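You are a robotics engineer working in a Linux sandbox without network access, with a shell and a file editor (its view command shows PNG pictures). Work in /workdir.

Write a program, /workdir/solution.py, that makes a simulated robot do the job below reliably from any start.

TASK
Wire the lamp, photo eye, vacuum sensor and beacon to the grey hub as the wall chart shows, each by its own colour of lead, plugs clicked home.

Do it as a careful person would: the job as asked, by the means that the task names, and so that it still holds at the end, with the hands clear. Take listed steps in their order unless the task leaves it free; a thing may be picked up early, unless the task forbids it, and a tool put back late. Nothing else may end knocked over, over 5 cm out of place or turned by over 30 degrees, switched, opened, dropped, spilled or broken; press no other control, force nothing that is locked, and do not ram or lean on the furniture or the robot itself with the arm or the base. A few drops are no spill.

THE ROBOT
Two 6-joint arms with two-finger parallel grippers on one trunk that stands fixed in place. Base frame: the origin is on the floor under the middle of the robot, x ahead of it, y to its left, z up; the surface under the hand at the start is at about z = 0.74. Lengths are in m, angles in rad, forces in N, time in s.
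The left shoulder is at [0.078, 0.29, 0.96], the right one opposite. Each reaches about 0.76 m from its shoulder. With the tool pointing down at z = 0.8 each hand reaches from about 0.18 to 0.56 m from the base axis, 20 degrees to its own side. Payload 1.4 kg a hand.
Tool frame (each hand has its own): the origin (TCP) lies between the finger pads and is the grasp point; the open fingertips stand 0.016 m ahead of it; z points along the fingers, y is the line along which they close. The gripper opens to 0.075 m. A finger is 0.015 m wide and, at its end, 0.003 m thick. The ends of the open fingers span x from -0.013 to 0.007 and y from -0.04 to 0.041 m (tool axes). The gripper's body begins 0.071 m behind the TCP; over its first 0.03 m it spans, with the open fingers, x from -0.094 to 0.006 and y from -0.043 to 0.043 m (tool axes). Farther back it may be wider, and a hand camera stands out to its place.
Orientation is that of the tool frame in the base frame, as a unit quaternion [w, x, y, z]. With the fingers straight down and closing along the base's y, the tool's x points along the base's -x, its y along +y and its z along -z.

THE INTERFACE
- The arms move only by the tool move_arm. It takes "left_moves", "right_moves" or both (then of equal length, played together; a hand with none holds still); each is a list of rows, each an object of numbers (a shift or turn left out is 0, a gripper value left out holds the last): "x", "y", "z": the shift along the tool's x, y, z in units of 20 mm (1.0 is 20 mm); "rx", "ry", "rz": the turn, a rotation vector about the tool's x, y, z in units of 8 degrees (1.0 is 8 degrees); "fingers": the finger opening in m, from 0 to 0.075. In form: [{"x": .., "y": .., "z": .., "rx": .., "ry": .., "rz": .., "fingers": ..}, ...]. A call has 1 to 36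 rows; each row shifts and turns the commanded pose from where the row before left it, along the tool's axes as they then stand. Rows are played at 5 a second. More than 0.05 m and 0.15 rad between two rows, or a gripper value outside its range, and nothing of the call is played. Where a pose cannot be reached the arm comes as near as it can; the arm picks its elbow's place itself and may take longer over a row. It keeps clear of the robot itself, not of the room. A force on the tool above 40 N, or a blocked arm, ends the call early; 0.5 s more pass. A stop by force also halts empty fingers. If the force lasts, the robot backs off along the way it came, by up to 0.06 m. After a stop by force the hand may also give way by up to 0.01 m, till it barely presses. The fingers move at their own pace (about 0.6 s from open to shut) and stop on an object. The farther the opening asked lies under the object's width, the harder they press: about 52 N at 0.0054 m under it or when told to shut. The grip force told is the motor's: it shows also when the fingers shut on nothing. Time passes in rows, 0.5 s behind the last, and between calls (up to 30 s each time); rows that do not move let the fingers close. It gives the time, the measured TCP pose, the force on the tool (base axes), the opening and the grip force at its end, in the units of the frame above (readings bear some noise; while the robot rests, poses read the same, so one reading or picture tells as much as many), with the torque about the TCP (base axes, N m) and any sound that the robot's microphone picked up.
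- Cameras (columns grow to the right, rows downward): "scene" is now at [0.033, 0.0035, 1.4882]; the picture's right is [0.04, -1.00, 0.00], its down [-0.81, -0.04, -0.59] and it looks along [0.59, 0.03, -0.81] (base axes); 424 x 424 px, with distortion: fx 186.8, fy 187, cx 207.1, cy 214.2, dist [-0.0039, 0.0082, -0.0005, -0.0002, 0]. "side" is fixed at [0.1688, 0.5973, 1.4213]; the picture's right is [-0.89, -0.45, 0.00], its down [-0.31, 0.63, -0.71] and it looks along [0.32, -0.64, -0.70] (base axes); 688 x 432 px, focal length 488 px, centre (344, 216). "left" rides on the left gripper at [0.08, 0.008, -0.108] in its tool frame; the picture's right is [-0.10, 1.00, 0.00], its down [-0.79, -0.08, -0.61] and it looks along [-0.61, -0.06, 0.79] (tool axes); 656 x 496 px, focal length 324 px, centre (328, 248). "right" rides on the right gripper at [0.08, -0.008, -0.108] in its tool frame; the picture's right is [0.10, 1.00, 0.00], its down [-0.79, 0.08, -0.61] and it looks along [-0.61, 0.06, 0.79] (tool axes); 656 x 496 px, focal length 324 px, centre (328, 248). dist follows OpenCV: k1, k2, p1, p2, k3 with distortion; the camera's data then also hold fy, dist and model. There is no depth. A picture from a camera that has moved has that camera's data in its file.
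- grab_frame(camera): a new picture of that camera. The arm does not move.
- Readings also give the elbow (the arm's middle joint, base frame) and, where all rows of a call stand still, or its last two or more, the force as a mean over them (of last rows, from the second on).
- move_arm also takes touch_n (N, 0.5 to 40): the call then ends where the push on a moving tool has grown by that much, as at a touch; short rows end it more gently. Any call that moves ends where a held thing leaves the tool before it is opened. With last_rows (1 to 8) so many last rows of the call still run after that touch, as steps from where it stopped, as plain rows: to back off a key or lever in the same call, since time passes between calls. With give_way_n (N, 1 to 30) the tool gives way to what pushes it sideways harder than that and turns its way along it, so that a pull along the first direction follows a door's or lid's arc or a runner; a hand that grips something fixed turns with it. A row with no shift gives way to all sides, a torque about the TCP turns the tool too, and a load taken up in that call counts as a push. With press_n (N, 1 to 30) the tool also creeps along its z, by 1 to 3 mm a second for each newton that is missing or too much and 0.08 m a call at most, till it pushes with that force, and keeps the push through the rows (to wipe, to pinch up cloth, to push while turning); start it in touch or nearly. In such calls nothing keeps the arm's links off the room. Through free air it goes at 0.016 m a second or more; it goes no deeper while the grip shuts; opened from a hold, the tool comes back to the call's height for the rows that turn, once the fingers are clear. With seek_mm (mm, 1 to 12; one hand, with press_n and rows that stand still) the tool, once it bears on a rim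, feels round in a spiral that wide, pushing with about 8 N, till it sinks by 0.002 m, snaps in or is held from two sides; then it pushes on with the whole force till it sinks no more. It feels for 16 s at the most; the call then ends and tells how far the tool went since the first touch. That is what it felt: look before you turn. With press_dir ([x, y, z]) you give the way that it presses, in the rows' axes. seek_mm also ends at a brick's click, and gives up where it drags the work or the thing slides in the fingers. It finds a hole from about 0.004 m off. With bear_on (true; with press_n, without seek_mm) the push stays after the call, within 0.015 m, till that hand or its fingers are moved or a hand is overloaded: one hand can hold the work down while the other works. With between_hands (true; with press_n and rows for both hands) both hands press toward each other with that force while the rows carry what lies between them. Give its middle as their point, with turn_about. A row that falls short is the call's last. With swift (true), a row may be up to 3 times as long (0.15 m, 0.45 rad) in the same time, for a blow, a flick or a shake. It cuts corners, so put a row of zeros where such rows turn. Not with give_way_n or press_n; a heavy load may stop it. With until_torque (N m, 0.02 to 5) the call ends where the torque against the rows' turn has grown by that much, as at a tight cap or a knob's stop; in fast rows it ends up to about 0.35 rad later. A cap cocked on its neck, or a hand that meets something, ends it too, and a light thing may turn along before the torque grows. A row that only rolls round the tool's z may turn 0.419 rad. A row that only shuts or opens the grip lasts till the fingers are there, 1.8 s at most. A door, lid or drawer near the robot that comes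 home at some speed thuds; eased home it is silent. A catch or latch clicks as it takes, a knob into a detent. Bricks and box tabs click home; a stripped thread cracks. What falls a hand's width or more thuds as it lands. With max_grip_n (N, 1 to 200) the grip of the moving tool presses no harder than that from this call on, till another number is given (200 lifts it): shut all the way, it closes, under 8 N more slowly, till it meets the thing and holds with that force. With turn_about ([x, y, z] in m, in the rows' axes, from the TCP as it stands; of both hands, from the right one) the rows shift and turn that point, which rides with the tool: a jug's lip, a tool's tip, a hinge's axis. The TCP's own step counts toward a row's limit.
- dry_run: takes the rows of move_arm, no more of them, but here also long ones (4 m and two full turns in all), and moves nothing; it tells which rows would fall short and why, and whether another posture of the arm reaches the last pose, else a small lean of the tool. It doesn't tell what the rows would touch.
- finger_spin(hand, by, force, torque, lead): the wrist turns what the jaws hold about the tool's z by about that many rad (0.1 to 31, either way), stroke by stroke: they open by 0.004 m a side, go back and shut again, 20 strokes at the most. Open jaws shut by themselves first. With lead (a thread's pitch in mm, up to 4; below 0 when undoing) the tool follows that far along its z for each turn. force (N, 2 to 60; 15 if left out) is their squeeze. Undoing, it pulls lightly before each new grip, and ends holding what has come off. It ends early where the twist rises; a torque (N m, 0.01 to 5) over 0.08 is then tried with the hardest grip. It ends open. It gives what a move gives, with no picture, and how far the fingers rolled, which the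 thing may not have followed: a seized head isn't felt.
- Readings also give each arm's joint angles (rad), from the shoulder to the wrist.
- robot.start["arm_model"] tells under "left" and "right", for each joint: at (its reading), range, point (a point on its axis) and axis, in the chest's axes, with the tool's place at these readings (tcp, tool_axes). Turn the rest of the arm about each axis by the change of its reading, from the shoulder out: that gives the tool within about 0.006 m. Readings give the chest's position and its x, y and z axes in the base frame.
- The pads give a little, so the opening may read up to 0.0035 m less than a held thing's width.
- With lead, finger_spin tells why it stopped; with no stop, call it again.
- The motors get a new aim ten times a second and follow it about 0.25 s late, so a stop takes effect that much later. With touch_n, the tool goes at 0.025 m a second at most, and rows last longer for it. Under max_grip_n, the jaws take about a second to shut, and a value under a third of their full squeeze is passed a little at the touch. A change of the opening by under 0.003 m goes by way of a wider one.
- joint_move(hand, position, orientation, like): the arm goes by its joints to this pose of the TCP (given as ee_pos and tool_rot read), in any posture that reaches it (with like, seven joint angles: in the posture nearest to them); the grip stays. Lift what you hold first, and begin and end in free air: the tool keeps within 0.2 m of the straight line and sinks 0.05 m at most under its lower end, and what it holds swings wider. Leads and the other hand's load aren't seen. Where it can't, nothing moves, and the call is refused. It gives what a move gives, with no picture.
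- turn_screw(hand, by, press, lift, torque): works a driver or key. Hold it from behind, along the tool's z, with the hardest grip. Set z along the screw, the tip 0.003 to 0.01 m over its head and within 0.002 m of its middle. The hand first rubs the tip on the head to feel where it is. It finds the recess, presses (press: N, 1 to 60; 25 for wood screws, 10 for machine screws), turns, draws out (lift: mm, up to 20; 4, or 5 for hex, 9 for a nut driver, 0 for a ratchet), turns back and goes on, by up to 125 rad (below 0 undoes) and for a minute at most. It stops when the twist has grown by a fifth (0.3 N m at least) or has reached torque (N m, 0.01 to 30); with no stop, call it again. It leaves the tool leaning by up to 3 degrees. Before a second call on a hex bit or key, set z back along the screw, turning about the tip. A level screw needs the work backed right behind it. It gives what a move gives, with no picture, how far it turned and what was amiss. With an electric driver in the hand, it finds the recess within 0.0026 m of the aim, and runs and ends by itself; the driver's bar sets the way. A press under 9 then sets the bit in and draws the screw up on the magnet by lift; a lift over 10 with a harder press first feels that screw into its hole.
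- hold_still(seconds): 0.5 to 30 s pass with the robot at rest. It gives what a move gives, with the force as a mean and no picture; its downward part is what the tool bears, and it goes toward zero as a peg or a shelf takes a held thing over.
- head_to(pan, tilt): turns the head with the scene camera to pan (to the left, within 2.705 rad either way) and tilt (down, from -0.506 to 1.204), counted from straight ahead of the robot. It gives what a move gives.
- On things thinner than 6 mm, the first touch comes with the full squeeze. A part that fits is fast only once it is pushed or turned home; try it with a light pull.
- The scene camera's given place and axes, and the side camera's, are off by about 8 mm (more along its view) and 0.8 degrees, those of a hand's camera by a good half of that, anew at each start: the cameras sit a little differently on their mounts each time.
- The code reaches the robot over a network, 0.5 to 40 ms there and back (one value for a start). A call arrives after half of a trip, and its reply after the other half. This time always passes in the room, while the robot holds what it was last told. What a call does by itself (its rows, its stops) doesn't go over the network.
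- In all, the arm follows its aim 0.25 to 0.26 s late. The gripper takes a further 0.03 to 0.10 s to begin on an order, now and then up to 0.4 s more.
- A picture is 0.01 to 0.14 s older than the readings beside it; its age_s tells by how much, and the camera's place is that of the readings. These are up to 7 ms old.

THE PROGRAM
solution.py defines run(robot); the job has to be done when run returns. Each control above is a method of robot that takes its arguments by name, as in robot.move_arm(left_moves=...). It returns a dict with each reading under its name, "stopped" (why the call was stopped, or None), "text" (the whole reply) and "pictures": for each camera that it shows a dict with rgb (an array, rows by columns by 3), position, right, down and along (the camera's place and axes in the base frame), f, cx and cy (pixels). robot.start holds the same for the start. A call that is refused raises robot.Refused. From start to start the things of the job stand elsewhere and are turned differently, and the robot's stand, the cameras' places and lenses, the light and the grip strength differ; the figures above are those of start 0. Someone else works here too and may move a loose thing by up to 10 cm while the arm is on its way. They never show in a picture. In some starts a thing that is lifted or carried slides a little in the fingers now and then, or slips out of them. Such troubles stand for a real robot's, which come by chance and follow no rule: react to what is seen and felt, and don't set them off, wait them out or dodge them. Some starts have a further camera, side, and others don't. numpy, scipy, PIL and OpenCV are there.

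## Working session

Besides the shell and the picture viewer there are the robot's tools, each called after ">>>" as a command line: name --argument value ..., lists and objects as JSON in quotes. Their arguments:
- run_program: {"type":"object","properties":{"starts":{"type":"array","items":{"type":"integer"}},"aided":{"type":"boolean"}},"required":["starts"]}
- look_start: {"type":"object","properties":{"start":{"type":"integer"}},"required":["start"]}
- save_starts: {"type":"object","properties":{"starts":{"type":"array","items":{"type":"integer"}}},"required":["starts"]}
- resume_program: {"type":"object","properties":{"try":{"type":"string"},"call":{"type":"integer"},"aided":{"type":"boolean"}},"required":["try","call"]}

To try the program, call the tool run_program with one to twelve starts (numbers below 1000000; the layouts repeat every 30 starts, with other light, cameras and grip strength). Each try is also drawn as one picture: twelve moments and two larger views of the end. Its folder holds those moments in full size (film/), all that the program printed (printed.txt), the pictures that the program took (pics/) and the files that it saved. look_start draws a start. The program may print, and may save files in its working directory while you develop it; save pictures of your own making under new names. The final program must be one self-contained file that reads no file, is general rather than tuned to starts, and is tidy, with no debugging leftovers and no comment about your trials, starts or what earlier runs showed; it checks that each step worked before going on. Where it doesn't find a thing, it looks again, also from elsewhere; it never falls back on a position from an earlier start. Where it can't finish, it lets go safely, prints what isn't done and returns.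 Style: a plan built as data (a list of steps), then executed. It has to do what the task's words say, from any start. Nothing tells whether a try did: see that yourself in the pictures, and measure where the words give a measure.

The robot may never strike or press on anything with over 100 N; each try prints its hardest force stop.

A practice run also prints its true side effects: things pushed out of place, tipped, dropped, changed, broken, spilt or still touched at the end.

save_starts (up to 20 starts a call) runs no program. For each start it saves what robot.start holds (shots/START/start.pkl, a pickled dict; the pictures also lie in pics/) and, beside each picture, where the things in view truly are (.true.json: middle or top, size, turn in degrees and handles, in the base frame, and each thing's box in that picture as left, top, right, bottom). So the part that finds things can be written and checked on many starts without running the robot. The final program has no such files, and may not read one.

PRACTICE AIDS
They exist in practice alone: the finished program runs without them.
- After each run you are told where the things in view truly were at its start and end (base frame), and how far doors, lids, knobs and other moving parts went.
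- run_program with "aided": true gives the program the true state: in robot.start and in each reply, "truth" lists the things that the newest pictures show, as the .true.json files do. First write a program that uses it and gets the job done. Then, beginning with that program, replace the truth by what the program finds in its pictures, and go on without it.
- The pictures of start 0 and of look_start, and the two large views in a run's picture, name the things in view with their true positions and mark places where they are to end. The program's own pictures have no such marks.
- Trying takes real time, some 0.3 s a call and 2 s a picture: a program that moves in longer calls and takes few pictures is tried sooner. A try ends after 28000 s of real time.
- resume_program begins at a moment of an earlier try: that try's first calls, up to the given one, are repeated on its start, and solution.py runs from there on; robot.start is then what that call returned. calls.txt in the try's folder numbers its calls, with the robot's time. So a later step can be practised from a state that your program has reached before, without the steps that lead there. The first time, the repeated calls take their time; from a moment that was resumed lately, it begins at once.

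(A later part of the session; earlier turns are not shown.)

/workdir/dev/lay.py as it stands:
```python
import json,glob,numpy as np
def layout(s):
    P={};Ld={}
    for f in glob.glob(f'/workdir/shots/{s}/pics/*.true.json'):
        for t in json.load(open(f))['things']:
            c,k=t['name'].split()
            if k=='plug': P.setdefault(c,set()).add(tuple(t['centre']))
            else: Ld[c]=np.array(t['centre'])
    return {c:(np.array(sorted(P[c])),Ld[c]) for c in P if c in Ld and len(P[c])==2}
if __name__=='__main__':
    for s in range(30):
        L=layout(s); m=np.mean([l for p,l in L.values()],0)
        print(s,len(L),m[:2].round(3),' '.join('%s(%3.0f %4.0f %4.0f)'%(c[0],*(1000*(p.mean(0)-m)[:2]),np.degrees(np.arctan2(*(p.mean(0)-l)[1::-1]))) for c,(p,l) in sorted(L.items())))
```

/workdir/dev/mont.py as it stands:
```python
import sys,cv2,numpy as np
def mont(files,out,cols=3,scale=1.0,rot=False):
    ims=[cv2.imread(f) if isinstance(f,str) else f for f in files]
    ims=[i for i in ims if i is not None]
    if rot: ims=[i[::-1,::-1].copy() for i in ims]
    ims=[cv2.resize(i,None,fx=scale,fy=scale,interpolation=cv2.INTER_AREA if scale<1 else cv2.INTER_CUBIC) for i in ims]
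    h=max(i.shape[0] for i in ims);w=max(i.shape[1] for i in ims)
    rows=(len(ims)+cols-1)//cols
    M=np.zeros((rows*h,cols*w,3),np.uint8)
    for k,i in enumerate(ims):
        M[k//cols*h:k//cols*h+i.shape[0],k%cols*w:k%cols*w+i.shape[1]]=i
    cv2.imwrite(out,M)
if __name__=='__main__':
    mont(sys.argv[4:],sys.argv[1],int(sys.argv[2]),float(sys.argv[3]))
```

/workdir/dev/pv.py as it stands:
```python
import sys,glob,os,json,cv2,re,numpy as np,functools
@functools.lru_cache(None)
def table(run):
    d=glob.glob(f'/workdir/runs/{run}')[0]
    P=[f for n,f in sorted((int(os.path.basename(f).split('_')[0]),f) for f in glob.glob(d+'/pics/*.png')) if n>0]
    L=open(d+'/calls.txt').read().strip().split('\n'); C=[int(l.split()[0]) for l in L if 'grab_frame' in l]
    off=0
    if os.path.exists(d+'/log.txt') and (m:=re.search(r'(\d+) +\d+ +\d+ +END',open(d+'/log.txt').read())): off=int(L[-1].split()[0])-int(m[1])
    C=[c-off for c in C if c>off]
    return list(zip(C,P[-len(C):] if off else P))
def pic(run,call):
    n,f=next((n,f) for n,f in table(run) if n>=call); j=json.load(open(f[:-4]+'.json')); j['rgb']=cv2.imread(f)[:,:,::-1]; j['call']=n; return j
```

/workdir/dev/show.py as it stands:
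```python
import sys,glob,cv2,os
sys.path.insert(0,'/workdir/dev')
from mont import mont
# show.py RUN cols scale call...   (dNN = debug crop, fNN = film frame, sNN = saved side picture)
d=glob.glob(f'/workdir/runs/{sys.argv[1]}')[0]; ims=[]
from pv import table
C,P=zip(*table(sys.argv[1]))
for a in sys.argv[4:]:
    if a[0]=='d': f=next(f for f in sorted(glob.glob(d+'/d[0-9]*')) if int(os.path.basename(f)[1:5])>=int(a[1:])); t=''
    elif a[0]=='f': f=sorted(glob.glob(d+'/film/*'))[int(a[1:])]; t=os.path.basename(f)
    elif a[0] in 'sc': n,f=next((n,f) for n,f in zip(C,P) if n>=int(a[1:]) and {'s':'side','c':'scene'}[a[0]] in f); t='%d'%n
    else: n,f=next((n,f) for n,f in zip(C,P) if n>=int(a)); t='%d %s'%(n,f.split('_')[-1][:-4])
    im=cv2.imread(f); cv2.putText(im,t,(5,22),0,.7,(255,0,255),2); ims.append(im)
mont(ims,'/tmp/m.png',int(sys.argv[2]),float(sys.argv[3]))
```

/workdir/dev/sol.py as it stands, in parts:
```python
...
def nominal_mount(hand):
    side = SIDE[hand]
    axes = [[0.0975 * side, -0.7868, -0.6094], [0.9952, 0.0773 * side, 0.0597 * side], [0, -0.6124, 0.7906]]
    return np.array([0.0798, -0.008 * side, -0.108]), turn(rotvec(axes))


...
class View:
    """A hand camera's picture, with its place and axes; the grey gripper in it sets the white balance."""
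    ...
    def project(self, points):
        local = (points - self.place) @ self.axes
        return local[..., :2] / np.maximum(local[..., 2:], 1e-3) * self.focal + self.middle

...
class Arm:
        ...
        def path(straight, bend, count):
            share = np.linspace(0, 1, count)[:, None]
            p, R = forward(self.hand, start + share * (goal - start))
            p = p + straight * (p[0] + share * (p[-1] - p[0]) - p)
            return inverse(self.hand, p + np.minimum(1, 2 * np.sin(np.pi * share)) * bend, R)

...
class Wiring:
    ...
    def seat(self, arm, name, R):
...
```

View /tmp/m.png

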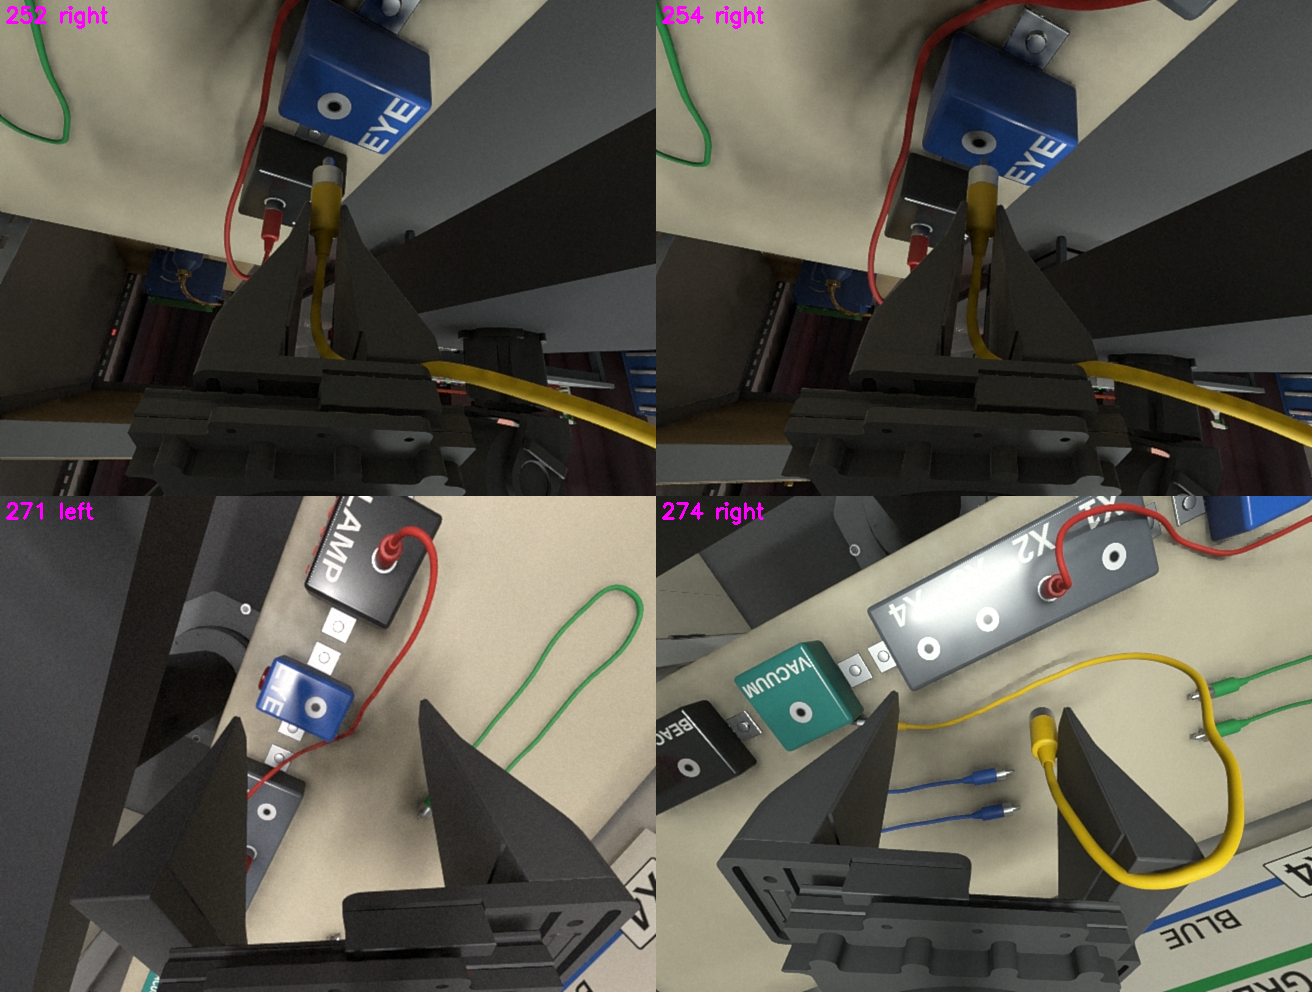

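```bash
cd /workdir/dev; python3 show.py 037_start51 2 1 f5 203 205 233
```

```text
(no output)
```

View /tmp/m.png

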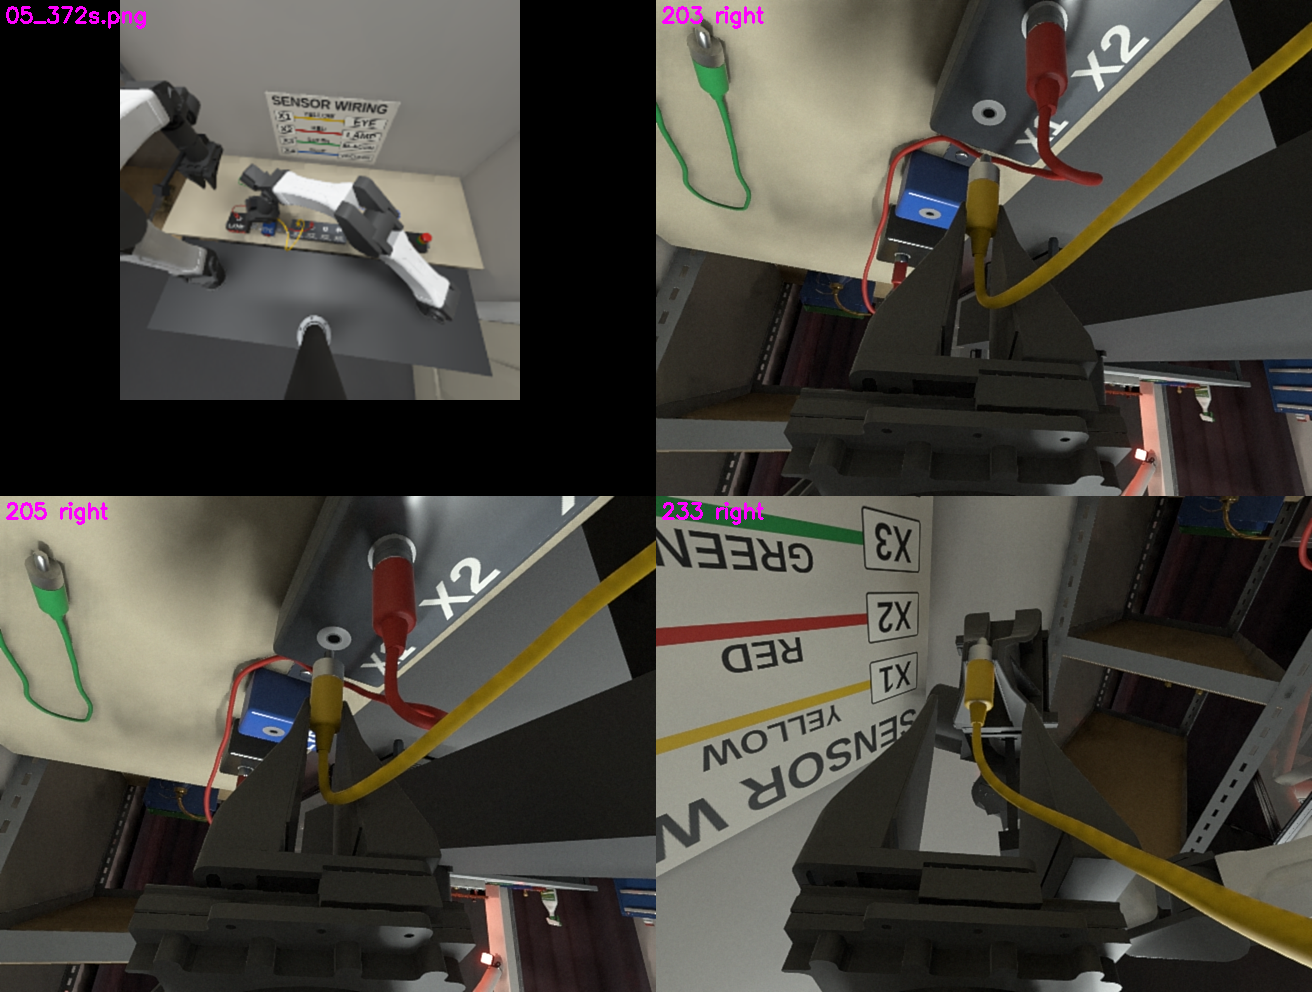

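```bash
cd /workdir; sed -n 1,140p src/b_vision.py; cat dev/pv.py dev/mont.py
```

```text
# ---------------------------------------------------------------- pictures

# Hue, its tolerance and the least saturation of each lead, on OpenCV's scales.
HUES = {"red": (2, 8, 115), "yellow": (24, 6, 145), "green": (66, 14, 75), "blue": (110, 8, 105)}
FINGER_OUTLINE = np.array([[7.9, 20.8, -49.6], [6.2, 7.1, -12.3], [5.6, 2.55, 16.25], [4.7, 0.1, 15.75],
                           [-5.5, 0.1, 15.9], [-17.8, 0.05, 1.8], [-43.7, 1.7, -27.4]]) / 1000
FINGER_ROOT = np.array([[6, 1, -12], [8, 24, -70], [8, 3, -70], [-80, 2, -50], [-80, 20, -70]]) / 1000
PLUG_PROFILE = np.array([[-0.035, 0.002], [-0.0231, 0.002], [-0.023, 0.0028], [-BODY_HALF - 1e-4, 0.0044],
                         [-BODY_HALF, BODY_RADIUS], [BODY_HALF, BODY_RADIUS]]).T
# Outline samples: place along the plug, share of the way round to its limb, and rim (front 1, rear -1, none 0).
PLUG_SAMPLES = np.array(
    [(s, side, 0) for side in (1, -1) for s in np.r_[np.linspace(-0.009, 0.009, 7), np.linspace(-0.021, -0.014, 4)]]
    + [(rim * BODY_HALF, share, rim) for rim in (1, -1) for share in np.linspace(-0.85, 0.85, 11)]).T
CIRCLE = heading(np.arange(36) * np.pi / 18)
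LYING_SPREADS = ([0.005, 0.005, 0.002], [0.3, 0.3, 0.03])


@dataclass
class Plug:
    colour: str
    centre: np.ndarray
    axis: np.ndarray

    def moved(self, p, R):
        return Plug(self.colour, p + R @ self.centre, R @ self.axis)

    def seen_from(self, p, R):
        return self.moved(-R.T @ p, R.T)


def nominal_mount(hand):
    side = SIDE[hand]
    axes = [[0.0975 * side, -0.7868, -0.6094], [0.9952, 0.0773 * side, 0.0597 * side], [0, -0.6124, 0.7906]]
    return np.array([0.0798, -0.008 * side, -0.108]), turn(rotvec(axes))


def picture_axes(picture):
    return turn(rotvec(np.transpose([picture["right"], picture["down"], picture["along"]])))


class View:
    """A hand camera's picture, with its place and axes; the grey gripper in it sets the white balance."""

    def __init__(self, picture, place, axes):
        rgb = np.asarray(picture["rgb"], np.float32)
        grey = rgb[-len(rgb) // 9:, rgb.shape[1] // 3:-rgb.shape[1] // 3].mean((0, 1)) + 1
        self.rgb = np.ascontiguousarray(np.minimum(rgb * np.clip(grey.mean() / grey, 0.85, 1.2), 255), np.uint8)
        self.focal, self.middle = picture["f"], np.array([picture["cx"], picture["cy"]]) - 0.5
        self.place, self.axes = place, axes
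        self.free = np.ones(self.rgb.shape[:2], np.uint8)
        self.tool = None
        r, g, b = np.moveaxis(self.rgb.astype(np.float32), 2, 0)
        self.shade = {"dark": -(r + g + b) / 3, "white": np.minimum(r, np.minimum(g, 1.2 * b)), "red": r - 1.25 * g,
                      "yellow": np.minimum(r, g) - 1.35 * b, "green": g - np.maximum(r, b), "blue": b - 1.1 * g}
        hsv = cv2.cvtColor(cv2.GaussianBlur(self.rgb, (0, 0), 0.8), cv2.COLOR_RGB2HSV)
        hue, saturation, value = np.moveaxis(hsv.astype(np.int16), 2, 0)
        self.mask = {}
        for colour, (middle, reach, least) in HUES.items():
            tint = saturation * ((abs((hue - middle + 90) % 180 - 90) < reach) & (value > 25))
            over_gleams = cv2.morphologyEx(np.uint8(tint > least), cv2.MORPH_CLOSE, np.ones((9, 9)))
            self.mask[colour] = over_gleams & (tint > 0.6 * least)

    def project(self, points):
        local = (points - self.place) @ self.axes
        return local[..., :2] / np.maximum(local[..., 2:], 1e-3) * self.focal + self.middle

    def ray(self, pixels):
        flat = (pixels - self.middle) / self.focal
        return unit(np.concatenate([flat, np.ones_like(flat[..., :1])], -1) @ self.axes.T)

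    def on_level(self, pixels, z):
        ray = self.ray(pixels)
        return self.place + ray * (z - self.place[2]) / np.minimum(ray[..., 2:], -1e-3)

    def scale(self, points):
        """Pixels to the metre at these points."""
        return self.focal / np.maximum((points - self.place) @ self.axes[:, 2], 1e-3)

    def shows(self, points):
        return sample(self.free, self.project(points), 0) > 0

    def hide(self, corners):
        hull = cv2.convexHull(np.round(self.project(corners)).astype(np.int32))
        cv2.fillConvexPoly(self.free, hull, 0)
        cv2.polylines(self.free, [hull], True, 0, 3)

    def hide_hand(self, p, R, width):
        self.tool = (p, R)
        tip = np.vstack([FINGER_OUTLINE[1:6], FINGER_ROOT[:1]])
        root = np.vstack([FINGER_OUTLINE[[0, 1, 5, 6]], FINGER_ROOT])
        for part, side in itertools.product((tip, root), (1, -1)):
            self.hide(p + (part + [0, width / 2, 0]) * [1, side, 1] @ R.T)
        self.hide(p + np.transpose(grid([0.008, -0.09], [-0.052, 0.052], [-0.056, -0.1])) @ R.T)

    def normals(self, points, tangents):
        pixels = self.project(points)
        step = unit(self.project(points + 1e-4 * tangents) - pixels)
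        return pixels, step[..., ::-1] * [-1, 1]


def sample(image, pixels, order=1):
    flat = pixels.reshape(-1, 2)
    return ndimage.map_coordinates(image, [flat[:, 1], flat[:, 0]], np.float32, order).reshape(pixels.shape[:-1])


def find_edges(image, pixels, normals, reach):
    """The steepest fall of the image along each normal, and its strength."""
    steps = np.arange(-reach - 1, reach + 1.01, 0.5)
    values = sample(image, pixels[:, None] + normals[:, None] * steps[:, None])
    fall = -ndimage.gaussian_filter1d(values, 1.6, axis=1, order=1, mode="nearest")
    best = fall[:, 1:-1].argmax(1) + 1
    before, peak, after = (fall[np.arange(len(best)), best + k] for k in (-1, 0, 1))
    shift = steps[best] + 0.5 * np.clip(0.5 * (before - after) / (before - 2 * peak + after - 1e-6), -1, 1)
    return pixels + normals * shift[:, None], peak * ((peak >= before) & (peak >= after))


def refine(misfit, x, rounds):
    """Robust least squares; the last len(x) misfits are the prior."""
    for _ in range(rounds):
        r = misfit(x)
        J = np.stack([(misfit(x + step) - r) / 1e-6 for step in 1e-6 * np.eye(len(x))], 1)
        weights = np.r_[1 / (1 + r[:-len(x)] ** 2 / 4), np.ones(len(x))]
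        x = x - np.linalg.solve(J.T @ (J * weights[:, None]), J.T @ (r * weights))
    return x


def finger_edges(width):
    points, tangents = [], []
    for side in (1, -1):
        corners = (FINGER_OUTLINE + [0, width / 2, 0]) * [1, side, 1]
        for a, b, count in zip(corners, corners[1:], (10, 8, 2, 5, 4, 8)):
            points += list(np.linspace(a, b, count + 2)[1:-1])
            tangents += [side * unit(b - a)] * count
    return np.array(points), np.array(tangents)


def fit_mount(hand, shots):
    """Where the camera sits on the hand, from pictures of the fingers, and the share of outline that fits."""
import sys,glob,os,json,cv2,re,numpy as np,functools
@functools.lru_cache(None)
def table(run):
    d=glob.glob(f'/workdir/runs/{run}')[0]
    P=[f for n,f in sorted((int(os.path.basename(f).split('_')[0]),f) for f in glob.glob(d+'/pics/*.png')) if n>0]
    L=open(d+'/calls.txt').read().strip().split('\n'); C=[int(l.split()[0]) for l in L if 'grab_frame' in l]
    off=0
    if os.path.exists(d+'/log.txt') and (m:=re.search(r'(\d+) +\d+ +\d+ +END',open(d+'/log.txt').read())): off=int(L[-1].split()[0])-int(m[1])
    C=[c-off for c in C if c>off]
    return list(zip(C,P[-len(C):] if off else P))
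def pic(run,call):
    n,f=next((n,f) for n,f in table(run) if n>=call); j=json.load(open(f[:-4]+'.json')); j['rgb']=cv2.imread(f)[:,:,::-1]; j['call']=n; return j
import sys,cv2,numpy as np
def mont(files,out,cols=3,scale=1.0,rot=False):
    ims=[cv2.imread(f) if isinstance(f,str) else f for f in files]
    ims=[i for i in ims if i is not None]
    if rot: ims=[i[::-1,::-1].copy() for i in ims]
    ims=[cv2.resize(i,None,fx=scale,fy=scale,interpolation=cv2.INTER_AREA if scale<1 else cv2.INTER_CUBIC) for i in ims]
    h=max(i.shape[0] for i in ims);w=max(i.shape[1] for i in ims)
    rows=(len(ims)+cols-1)//cols
    M=np.zeros((rows*h,cols*w,3),np.uint8)
    for k,i in enumerate(ims):
        M[k//cols*h:k//cols*h+i.shape[0],k%cols*w:k%cols*w+i.shape[1]]=i
    cv2.imwrite(out,M)
if __name__=='__main__':
    mont(sys.argv[4:],sys.argv[1],int(sys.argv[2]),float(sys.argv[3]))
```

```bash
cd /workdir/dev; cat > hk.py <<'EOT'
import sys,glob,re,os,numpy as np,cv2
from sol import *
from pv import pic
from mont import mont
out=[]
for d in sorted(glob.glob('/workdir/runs/'+sys.argv[1])):
    run=os.path.basename(d)
    if not os.path.exists(d+'/log.txt'): continue
    col=seat=None
    for l in open(d+'/log.txt'):
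        w=l.split()
        if '> pick' in l: col=w[5]; seat=None
        if '> seat' in l: seat=w[5:7]
        if seat and ' held ' in l: last=int(w[0]); ang=float(w[6])
        if seat and 'snap' in l:
            try: P=pic(run,last)
            except Exception as e: continue
            v=View(P,*nominal_mount(seat[0]))
            m=v.mask[col]
            a=v.project(np.array([[0.008,-0.01,-0.058],[0.008,0.01,-0.058]])).astype(int)
            sub=m[:,a[0,0]:a[1,0]]
            ys=np.flatnonzero(sub.any(1))
            deep=ys.max()-a[:,1].mean() if len(ys) else -200
            im=v.rgb[130:,120:560,::-1].copy(); cv2.putText(im,'%s %d %s a%.0f d%.0f'%(run[:3]+'_'+run[9:],last,seat[1],ang,deep),(4,20),0,.7,(255,0,255),2)
            out.append((deep,ang,im,run,seat)); seat=None
out.sort(key=lambda o:-o[0])
print(len(out),[(int(o[0]),int(o[1])) for o in out[:60]])
import collections
print(collections.Counter(int(round(o[1]/7.5)*7.5) for o in out))
mont([o[2] for o in out[:16]],'/tmp/m.png',4,0.75)
EOT
python3 hk.py '03[0-7]*'
```

```text
Traceback (most recent call last):
  File "/workdir/dev/hk.py", line 14, in <module>
    if seat and ' held ' in l: last=int(w[0]); ang=float(w[6])
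                                    ~~~^^^^^^
ValueError: invalid literal for int() with base 10: 'setback:'
```

View /tmp/m.png

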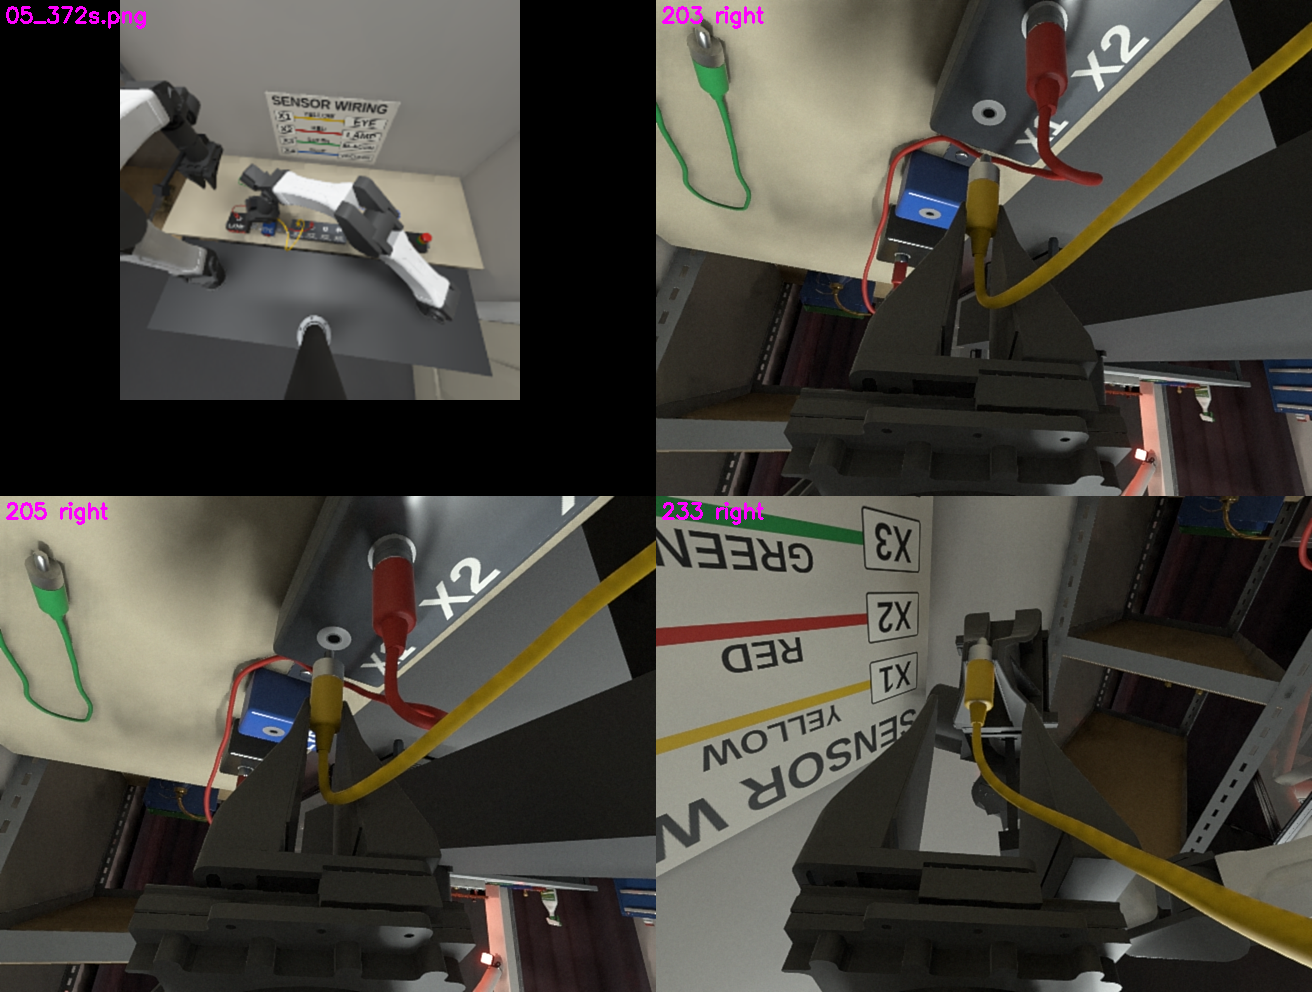

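```bash
cd /workdir/dev; sed -i "s/if seat and ' held ' in l:/if seat and ' held ' in l and w[0].isdigit():/" hk.py; python3 hk.py '03[0-7]*'
```

```text
129 [(59, 15), (56, -1), (46, 0), (44, 0), (43, 14), (42, 0), (37, 0), (37, 0), (36, -8), (34, -9), (31, 14), (29, 29), (27, -1), (25, 30), (17, -1), (9, 0), (9, 30), (8, 15), (6, 0), (5, 15), (-2, 0), (-7, 1), (-7, 30), (-10, 30), (-15, 0), (-17, -8), (-18, 0), (-18, 0), (-19, 14), (-23, 14), (-23, 0), (-23, 0), (-25, 0), (-27, -15), (-29, 0), (-30, 13), (-31, 0), (-34, 0), (-34, 0), (-35, 15), (-37, 0), (-37, 0), (-38, 0), (-40, 0), (-41, 30), (-42, 30), (-43, 0), (-46, 0), (-47, -8), (-48, 0), (-49, 14), (-49, -8), (-51, -8), (-51, -15), (-51, 0), (-51, 0), (-52, 0), (-52, -1), (-53, 0), (-53, -1)]
Counter({0: 78, -7: 21, 15: 10, -15: 8, 30: 7, -52: 3, -30: 2})
```

View /tmp/m.png

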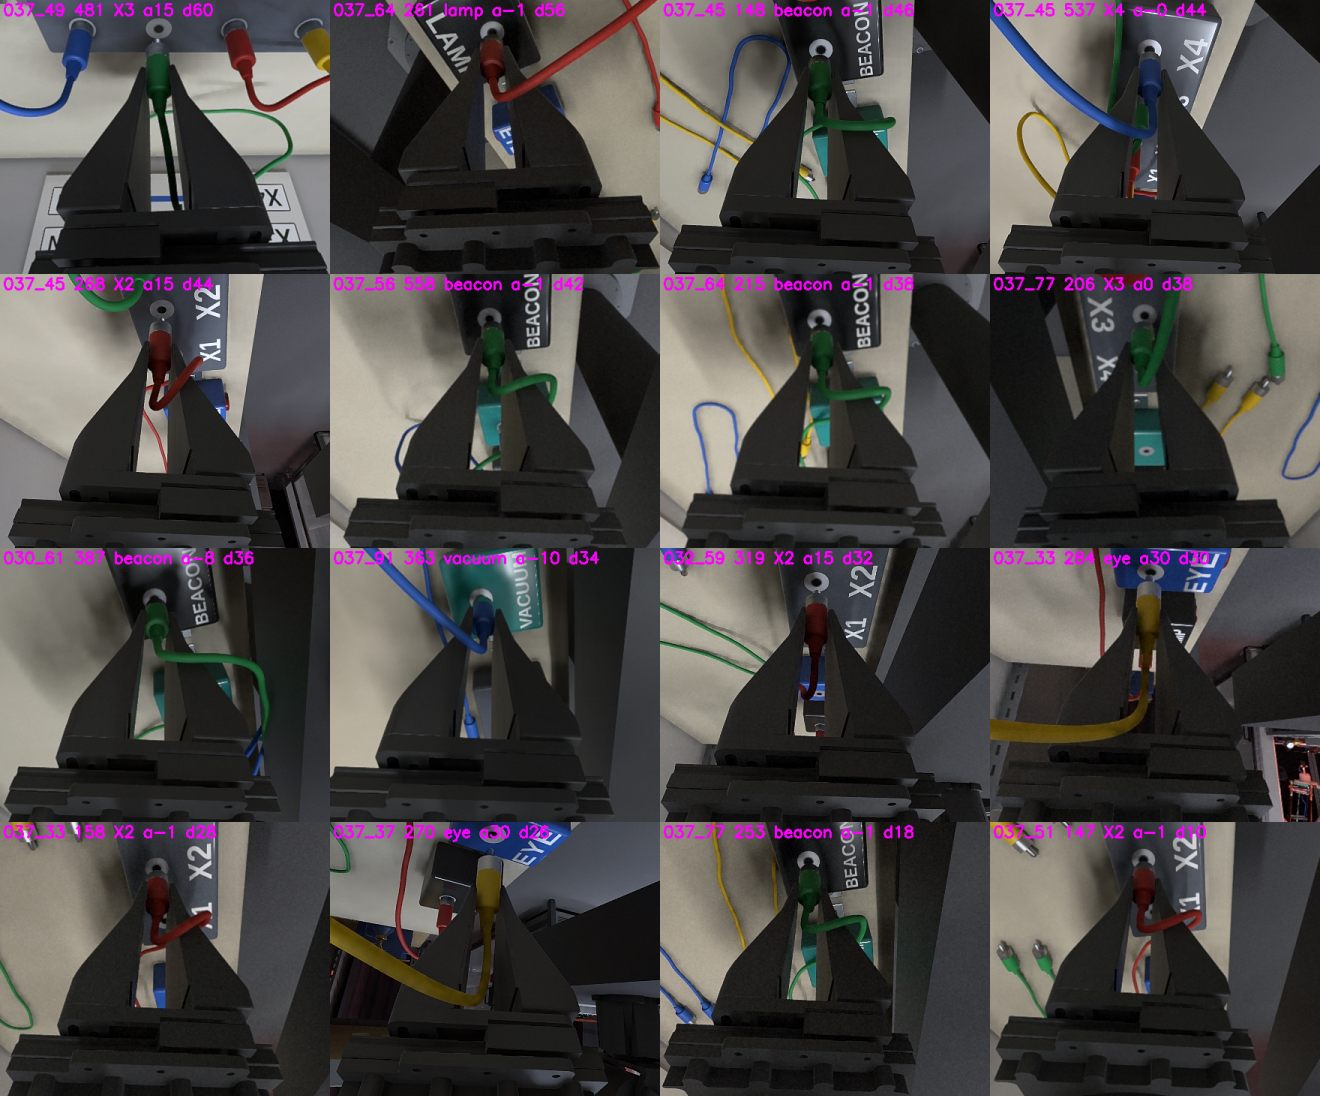

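```bash
cd /workdir/dev; python3 sy.py '037*' | cut -c1-220; cat twin.py | cut -c1-220
```

```text
037_start32
  red    l>X2       92 ->   10 cam 192 | l>lamp     87 ->   21 cam 196  S  -11
  yellow l>X1      258 ->  121 cam 171 | l>eye     134 ->  143 cam 176  S  -22
  blue   r>X4      262 ->  193 cam 192 | r>vacuum  215 ->  197 cam 182  S    3
  green  r>X3       57 ->  331 cam 178 | r>beacon  245 ->  210 cam 208  S -121
037_start33
  red    l>lamp    111 ->   71 cam  85 | r>X2       82 ->  269 cam 256  S  197
  yellow r>X1      266 ->  291 cam 291 | r>eye     228 ->  282 cam 266  S    9
  blue   r>vacuum  202 ->  329 cam 291 | r>X4      225 ->  329 cam 291  S   -0
  green  l>X3       78 ->   89 cam  80 | l>beacon  157 ->  251 cam 229  S  162
037_start37
  red    l>lamp    117 ->   71 cam  73 | l>X2       96 ->  237 cam 238  S  166
  yellow r>X1      273 ->  281 cam 275 | r>eye     248 ->  287 cam 287  S   -5
  blue   r>vacuum  251 ->  280 cam 290 | r>X4      250 ->  280 cam 290  S   -0
  green  l>X3       96 ->   89 cam  83 | r>beacon  230 ->  263 cam 255  S  175
037_start45
  green  l>X3       90 ->   71 cam  68 | r>beacon  100 ->  301 cam 254  S  230
  red    l>lamp     88 ->   71 cam  83 | r>X2       95 ->  271 cam 253  S  200
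  yellow r>X1      304 ->  280 cam 278 | l>eye     248 ->  211 cam 278  S   69
  blue   r>vacuum  234 ->  295 cam 289 | r>X4      236 ->  288 cam 273  S    7
037_start49
  red    l>X2       80 ->   12 cam 191 | l>lamp    103 ->   30 cam 201  S  -18
  yellow r>X1      243 ->  176 cam 170 | l>eye     149 ->  120 cam 186  S   56
  blue   l>X4      282 ->  163 cam 236 | r>vacuum  217 ->  225 cam 180  S   61
  green  l>X3      107 ->   38 cam 186 | r>beacon  266 ->  194 cam 205  S  156
037_start51
  red    l>lamp     93 ->   71 cam  69 | r>X2       94 ->  272 cam 250  S  201
  yellow r>X1      296 ->  289 cam 285 | r>eye     241 ->  304 cam 285  S  -15
  blue   r>vacuum  289 ->  288 cam 285 | r>X4      226 ->  317 cam 285  S  -29
  green  l>X3       78 ->   85 cam  74 | r>beacon   89 ->  320 cam 250  S  234
037_start53
  red    l>lamp     81 ->   95 cam  81 | l>X2       87 ->  253 cam 246  S  159
  yellow r>X1      258 ->  289 cam 284 | l>eye     151 ->  238 cam 282  S   52
  blue   r>vacuum  259 ->  288 cam 286 | r>X4      272 ->  291 cam 286  S   -2
  green  r>X3      102 ->  230 cam 150 | r>beacon  206 ->  310 cam 251  S   80
037_start56
  red    l>lamp     84 ->   67 cam  69 | l>X2       79 ->  234 cam 235  S  167
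  yellow r>X1      271 ->  297 cam 294 | r>eye     255 ->  301 cam 290  S   -4
  blue   r>vacuum  256 ->  289 cam 295 | r>X4      240 ->  134 cam 147  S  155
  green  l>X3       68 ->   80 cam  80 | r>beacon  111 ->  307 cam 260  S  226
037_start64
  green  l>X3       70 ->   71 cam  71 | r>beacon  173 ->  276 cam 258  S  205
  red    l>lamp    118 ->   55 cam  71 | l>X2       85 ->  241 cam 241  S  187
  yellow r>X1      245 ->  296 cam 292 | l>eye      55 ->  266 cam 266  S   30
  blue   r>vacuum  250 ->  287 cam 293 | r>X4      281 ->  279 cam 282  S    7
037_start71
  red    l>lamp     66 ->   95 cam  99 | l>X2      101 ->  238 cam 232  S  143
  yellow l>X1      281 ->  210 cam 223 | l>eye     163 ->  220 cam 248  S  -11
  blue   r>vacuum  259 ->  251 cam 254 | r>X4      247 ->  224 cam 235  S   28
  green  l>X3      112 ->  155 cam 148 | r>beacon  204 ->  275 cam 244  S  120
037_start77
  red    l>lamp     92 ->   92 cam  87 | l>X2      103 ->  241 cam 238  S  149
  green  l>X3      138 ->   81 cam  93 | r>beacon  108 ->  292 cam 254  S  211
  yellow l>X1      252 ->  235 cam 248 | l>eye     155 ->  242 cam 268  S   -6
  blue   r>vacuum  271 ->  274 cam 274 | r>X4      245 ->  269 cam 269  S    4
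037_start91
  red    l>lamp     79 ->  103 cam 102 | l>X2       87 ->  234 cam 232  S  131
  yellow r>X1      265 ->  222 cam 228 | l>eye     193 ->  211 cam 252  S   11
  blue   r>vacuum  290 ->  252 cam 258 | r>X4      275 ->  263 cam 253  S  -11
  green  l>X3       90 ->  150 cam 147 | r>beacon  105 ->  326 cam 237  S  176
"""kinematic twin: the real Wiring logic, ideal arms and eyes, one modelled lead"""
from rod import *
import sol,sys,io,contextlib,time
from lay import layout
from types import SimpleNamespace as NS
ENS=[dict(f=.0032,k=.026,pw=.22,mu=.4,tw=2.1,stub=.02,N=16,hp=3.4),dict(f=.0022,k=.022,pw=.18,mu=.75,tw=.8,stub=.01,N=16,hp=3.2),
     dict(f=.006,k=.028,pw=.08,mu=.5,tw=2.9,stub=.01,N=16,hp=3.3),dict(f=.0012,k=.023,pw=.1,mu=.78,tw=.9,stub=.02,N=16,hp=3.3)]
CH={'red':('X2','lamp'),'yellow':('X1','eye'),'green':('X3','beacon'),'blue':('X4','vacuum')}
class Fake:
    Refused=ValueError
    def __init__(s,lay,col,par):
        L=layout(lay); m=np.mean([l for p,l in L.values()],0); s.hub=np.maximum(m[:2]-[.16,.015],[.206+.002*(lay%10),-1]); s.col=col
        P,l=L[col]; ax=unit((P.mean(0)-l)*[1,1,0]); s.side=np.sign(np.cross(-ax,P[1]-P[0])[2]); s.rod=Rod(P[0],ax,s.side,**par)
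        s.T={h:(np.array([.28,-.35*SIDE[h],.98]),FINGERS_DOWN) for h in SIDE}; s.w={h:OPEN for h in SIDE}; s.hold={}; s.seated={}; s.n=0; s.S=0; s.log=[]; s.snaps=[]; s.start=s.reply()
    def reply(s):
        r=dict(text='',stopped=None,time=s.n)
        for h,(p,R) in s.T.items(): r.update({h+'_ee_pos':p,h+'_tool_rot':np.roll(Rotation.from_matrix(R).as_quat(),1),h+'_width':s.w[h],h+'_force':[0,0,0]})
        return r
    def plug(s,e): c,R=s.rod.plug(e); return Plug(s.col,c,R[:,2])
    def nearest(s,p): return min((0,1),key=lambda e:norm(s.plug(e).centre-p))
    def move_arm(s,**k):
        (key,rows),=k.items(); h=key[:-6]; s.n+=1
        if s.n>500: raise RuntimeError('too long')
        for r in rows:
            p,R=s.T[h]
            if 'fingers' in r:
                s.w[h]=r['fingers']
                if r['fingers']<.005:
                    e=s.nearest(p+R@PAD)
                    if not s.hold: a=s.plug(e).axis; s.ac=np.cross(UP,a); s.y0=s.yaw=np.degrees(np.arctan2(a[1],a[0]))+180
                    if norm(s.plug(e).centre-p-R@PAD)<.024: s.hold[h]=e; s.w[h]=.013; s.rod.fix[e]=s.rod.plug(e); s.snap('grip '+h[0])
                elif h in s.hold:
                    e=s.hold.pop(h)
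                    if e not in s.hold.values() and e not in s.seated:
                        s.rod.fix.pop(e)
                        for _ in range(15): s.rod.step(world(s.b))
            s.T[h]=p+R@[r[c]*.02 for c in 'xyz'],R@turn(np.array([r['r'+c] for c in 'xyz'])*ROW_TURN)
            if h in s.hold and s.hold[h] not in s.seated:
                carry(s.rod,s.hold[h],s.b,[(p,R),s.T[h]]); s.ac=s.T[h][1]@R.T@s.ac; s.yaw+=(np.degrees(np.arctan2(s.ac[1],s.ac[0]))+270-s.yaw)%360-180
            elif not s.hold and s.seated and min(norm(s.plug(e).centre-p) for e in s.seated)<.08 and s.w[h]<.04:
                for t in np.linspace(0,1,7)[1:]: s.rod.step(world(s.b,(p+t*(s.T[h][0]-p),R)))
        return s.reply()
    def snap(s,tag): s.snaps.append((tag,s.rod.P,[s.T[h] for h in s.hold]))
F=[None]
def look(a,learn=False): return NS(tool=a.pose)
def note(b,v):
    f=F[0]; b.lying=[f.plug(e) for e in (0,1) if e not in f.seated and e not in f.hold.values()]
    b.lying=[p for p in b.lying if p.centre[2]<.755]
    if not f.seated and f.first is not None: return [b.lying[f.first]]
    return b.lying
def push_home(j,arm,ring):
    f=F[0]; e=f.hold[arm.hand]; j.bench.heard.add('snap'); name=min(ROW,key=lambda n:norm(j.bench.sockets[n]-ring)); f.seated[e]=name; sg=np.sign(ROW[j.bench.partner(name)][0]-ROW[name][0])
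    n=-f.side*f.rod.R[-e][:,1]; R=arm.pose[1]
    f.S+=sg*f.yaw; f.log.append('%d%s>%-6s a%3.0f %3.0f>%4.0f c%3.0f'%(e,arm.hand[0],name,np.degrees(held_angle(arm.held)),f.y0,f.yaw,np.degrees(np.arctan2(R[1,0],R[0,0]))%360)); f.snap('seat'); return True
def drag(j,c): raise RuntimeError('drag')
Arm.look=look; Arm.check_held=lambda a,v:setattr(a,'held',F[0].plug(F[0].hold[a.hand]).seen_from(*a.pose)); Bench.note=note; Bench.plug_places=lambda *a:[]
Arm.anchor=lambda s:0; Arm.sighting_count=lambda s:10; Wiring.push_home=push_home; Wiring.drag=drag; Wiring.search=lambda j,c:note(j.bench,0)
Arm.settle=lambda a,p,R,*x,**k:a.slide(p,R); Arm.look_at=lambda a,*x:look(a)
sol.track_plug=lambda v,e,*a:(F[0].plug(F[0].nearest(e.centre)),1); sol.find_ring=lambda v,g,s:g
_tr=Arm.travel
def travel(a,*x,**k):
    _tr(a,*x,**k)
    if a.held: F[0].snap('go')
Arm.travel=travel
class Stop(Exception): pass
_seat=Wiring.seat
def seat(j,*a):
    if F[0].seated and F[0].stop: F[0].stop=False; raise Stop
    return _seat(j,*a)
Wiring.seat=seat
import pickle
CACHE=[None]
def sim(lay,col,par,first=None,plugged=()):
    out=io.StringIO(); fn='/tmp/tw_%s_%d_%s_%d.pkl'%(CACHE[0],lay,col,par)
    if CACHE[0] and os.path.exists(fn): f,j=pickle.load(open(fn,'rb')); F[0]=f; b=j.bench; f.snaps=f.snaps[-1:]
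    else:
        f=F[0]=Fake(lay,col,ENS[par]); f.first=first; f.stop=bool(CACHE[0]); j=Wiring(f); f.b=b=j.bench; c=b.calibration; c.state[:36]=0; c.sightings=[1]; b.chart=CH
        S=c.state[36:].reshape(-1,3); S[:,:2]+=f.hub-b.hub[:2]; b.plugged={n:k for k in plugged for n in CH[k]}
        for _ in range(5): f.rod.step(world(b))
        note(b,0)
    with contextlib.redirect_stdout(out):
        try:
            try: j.connect(col,*CH[col])
            except Stop: pickle.dump((f,j),open(fn,'wb')); j.connect(col,*CH[col])
        except RuntimeError as e: print(e)
    for _ in range(60): f.rod.step(world(b))
    f.snap('end'); P=f.rod.SUB@f.rod.P; gap=box_distance(P,[-.3,-.445,.785],[.158,.445,.85]).min(); Q=f.rod.P
    return NS(S=f.S,lay=lay,col=col,par=par,hub=b.hub,gap=gap,done=len(f.seated)==2,apex=Q[len(Q)//2]-b.hub,near=P[:,0].min()-b.hub[0],snaps=f.snaps,
        text='%2d %-6s p%d x %.3f %s S%4.0f| apex %3.0f z %3.0f near %3.0f gap %3.0f n%d %s'%(lay,col,par,b.hub[0],' | '.join(f.log),f.S,100*(Q[len(Q)//2,0]-b.hub[0]),100*(Q[len(Q)//2,2]-b.hub[2]),100*(P[:,0].min()-b.hub
X0=dict(sol.SPLAYS); LAY=(1,11,17,29,7,3,26,4,21,6,12,5)
def trial(cols,quiet=2,rep=1,cache=None,**k):
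    CACHE[0]=cache
    sol.SPLAYS.update(X0); sol.SPLAYS.update(k)
    return many([(l,c,(i+j)%4) for c in cols for j in range(rep) for i,l in enumerate(LAY)],quiet)
SHORT,LONG=('yellow','blue'),('red','green')
def _s(a): return sim(*a)
def many(A,quiet=False):
    from multiprocessing import Pool
    with Pool(2) as p: R=p.map(_s,A,1)
    for r in R:
        if not quiet or quiet==1 and (not r.done or r.near<-.03): print(r.text)
    print(*[k+'='+str(v) for k,v in sol.SPLAYS.items() if v!=X0[k]],*['%s %d undone %d side %d touch %d apex %.0f;'%(c,len(X),sum(not r.done for r in X),sum(r.done and r.near<-.03 for r in X),sum(r.done and r.gap<.005 fo
    return R
def plot(R,cols=None):
    rows=[]
    for r in R:
        ims=[]; yc=r.hub[1]+(.1 if r.col in('red','yellow') else -.08)
        u=lambda p:np.int32(np.round(np.stack([130-(p[...,1]-yc)*400,150-(p[...,0]-r.hub[0])*400],-1)))
        for tag,P,T in r.snaps:
            im=np.full((200,260,3),255,np.uint8); im[u(PLATFORM_EDGE)[1]:]=200; im[0]=im[:,0]=0
            for y,_ in ROW.values(): cv2.circle(im,tuple(u(r.hub+[0,y,0]).tolist()),3,(150,150,150),1)
            U=u(P)
            for i in np.argsort(P[1:,2]+P[:-1,2]): z=np.clip((P[i,2]-.74)/.15,0,1); cv2.line(im,tuple(U[i].tolist()),tuple(U[i+1].tolist()),(int(255*(1-z)),0,int(255*z)),4 if i in(0,len(P)-2) else 2)
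            for p,Q in T: cv2.polylines(im,[u(np.array([p,p-.1*Q[:,2],p-.1*Q[:,2]+.06*Q[:,0]]))],False,(0,160,0),1)
            cv2.putText(im,tag,(3,14),0,.5,(0,0,0)); ims.append(im)
        rows.append(ims)
    n=cols or max(map(len,rows)); L=[]
    for ims in rows:
        ims=ims+[ims[0]*0]*(-len(ims)%n); L+=[np.hstack(ims[i:i+n]) for i in range(0,len(ims),n)]
    cv2.imwrite('/tmp/m.png',np.vstack(L))
if __name__=='__main__': exec(sys.argv[1])
```

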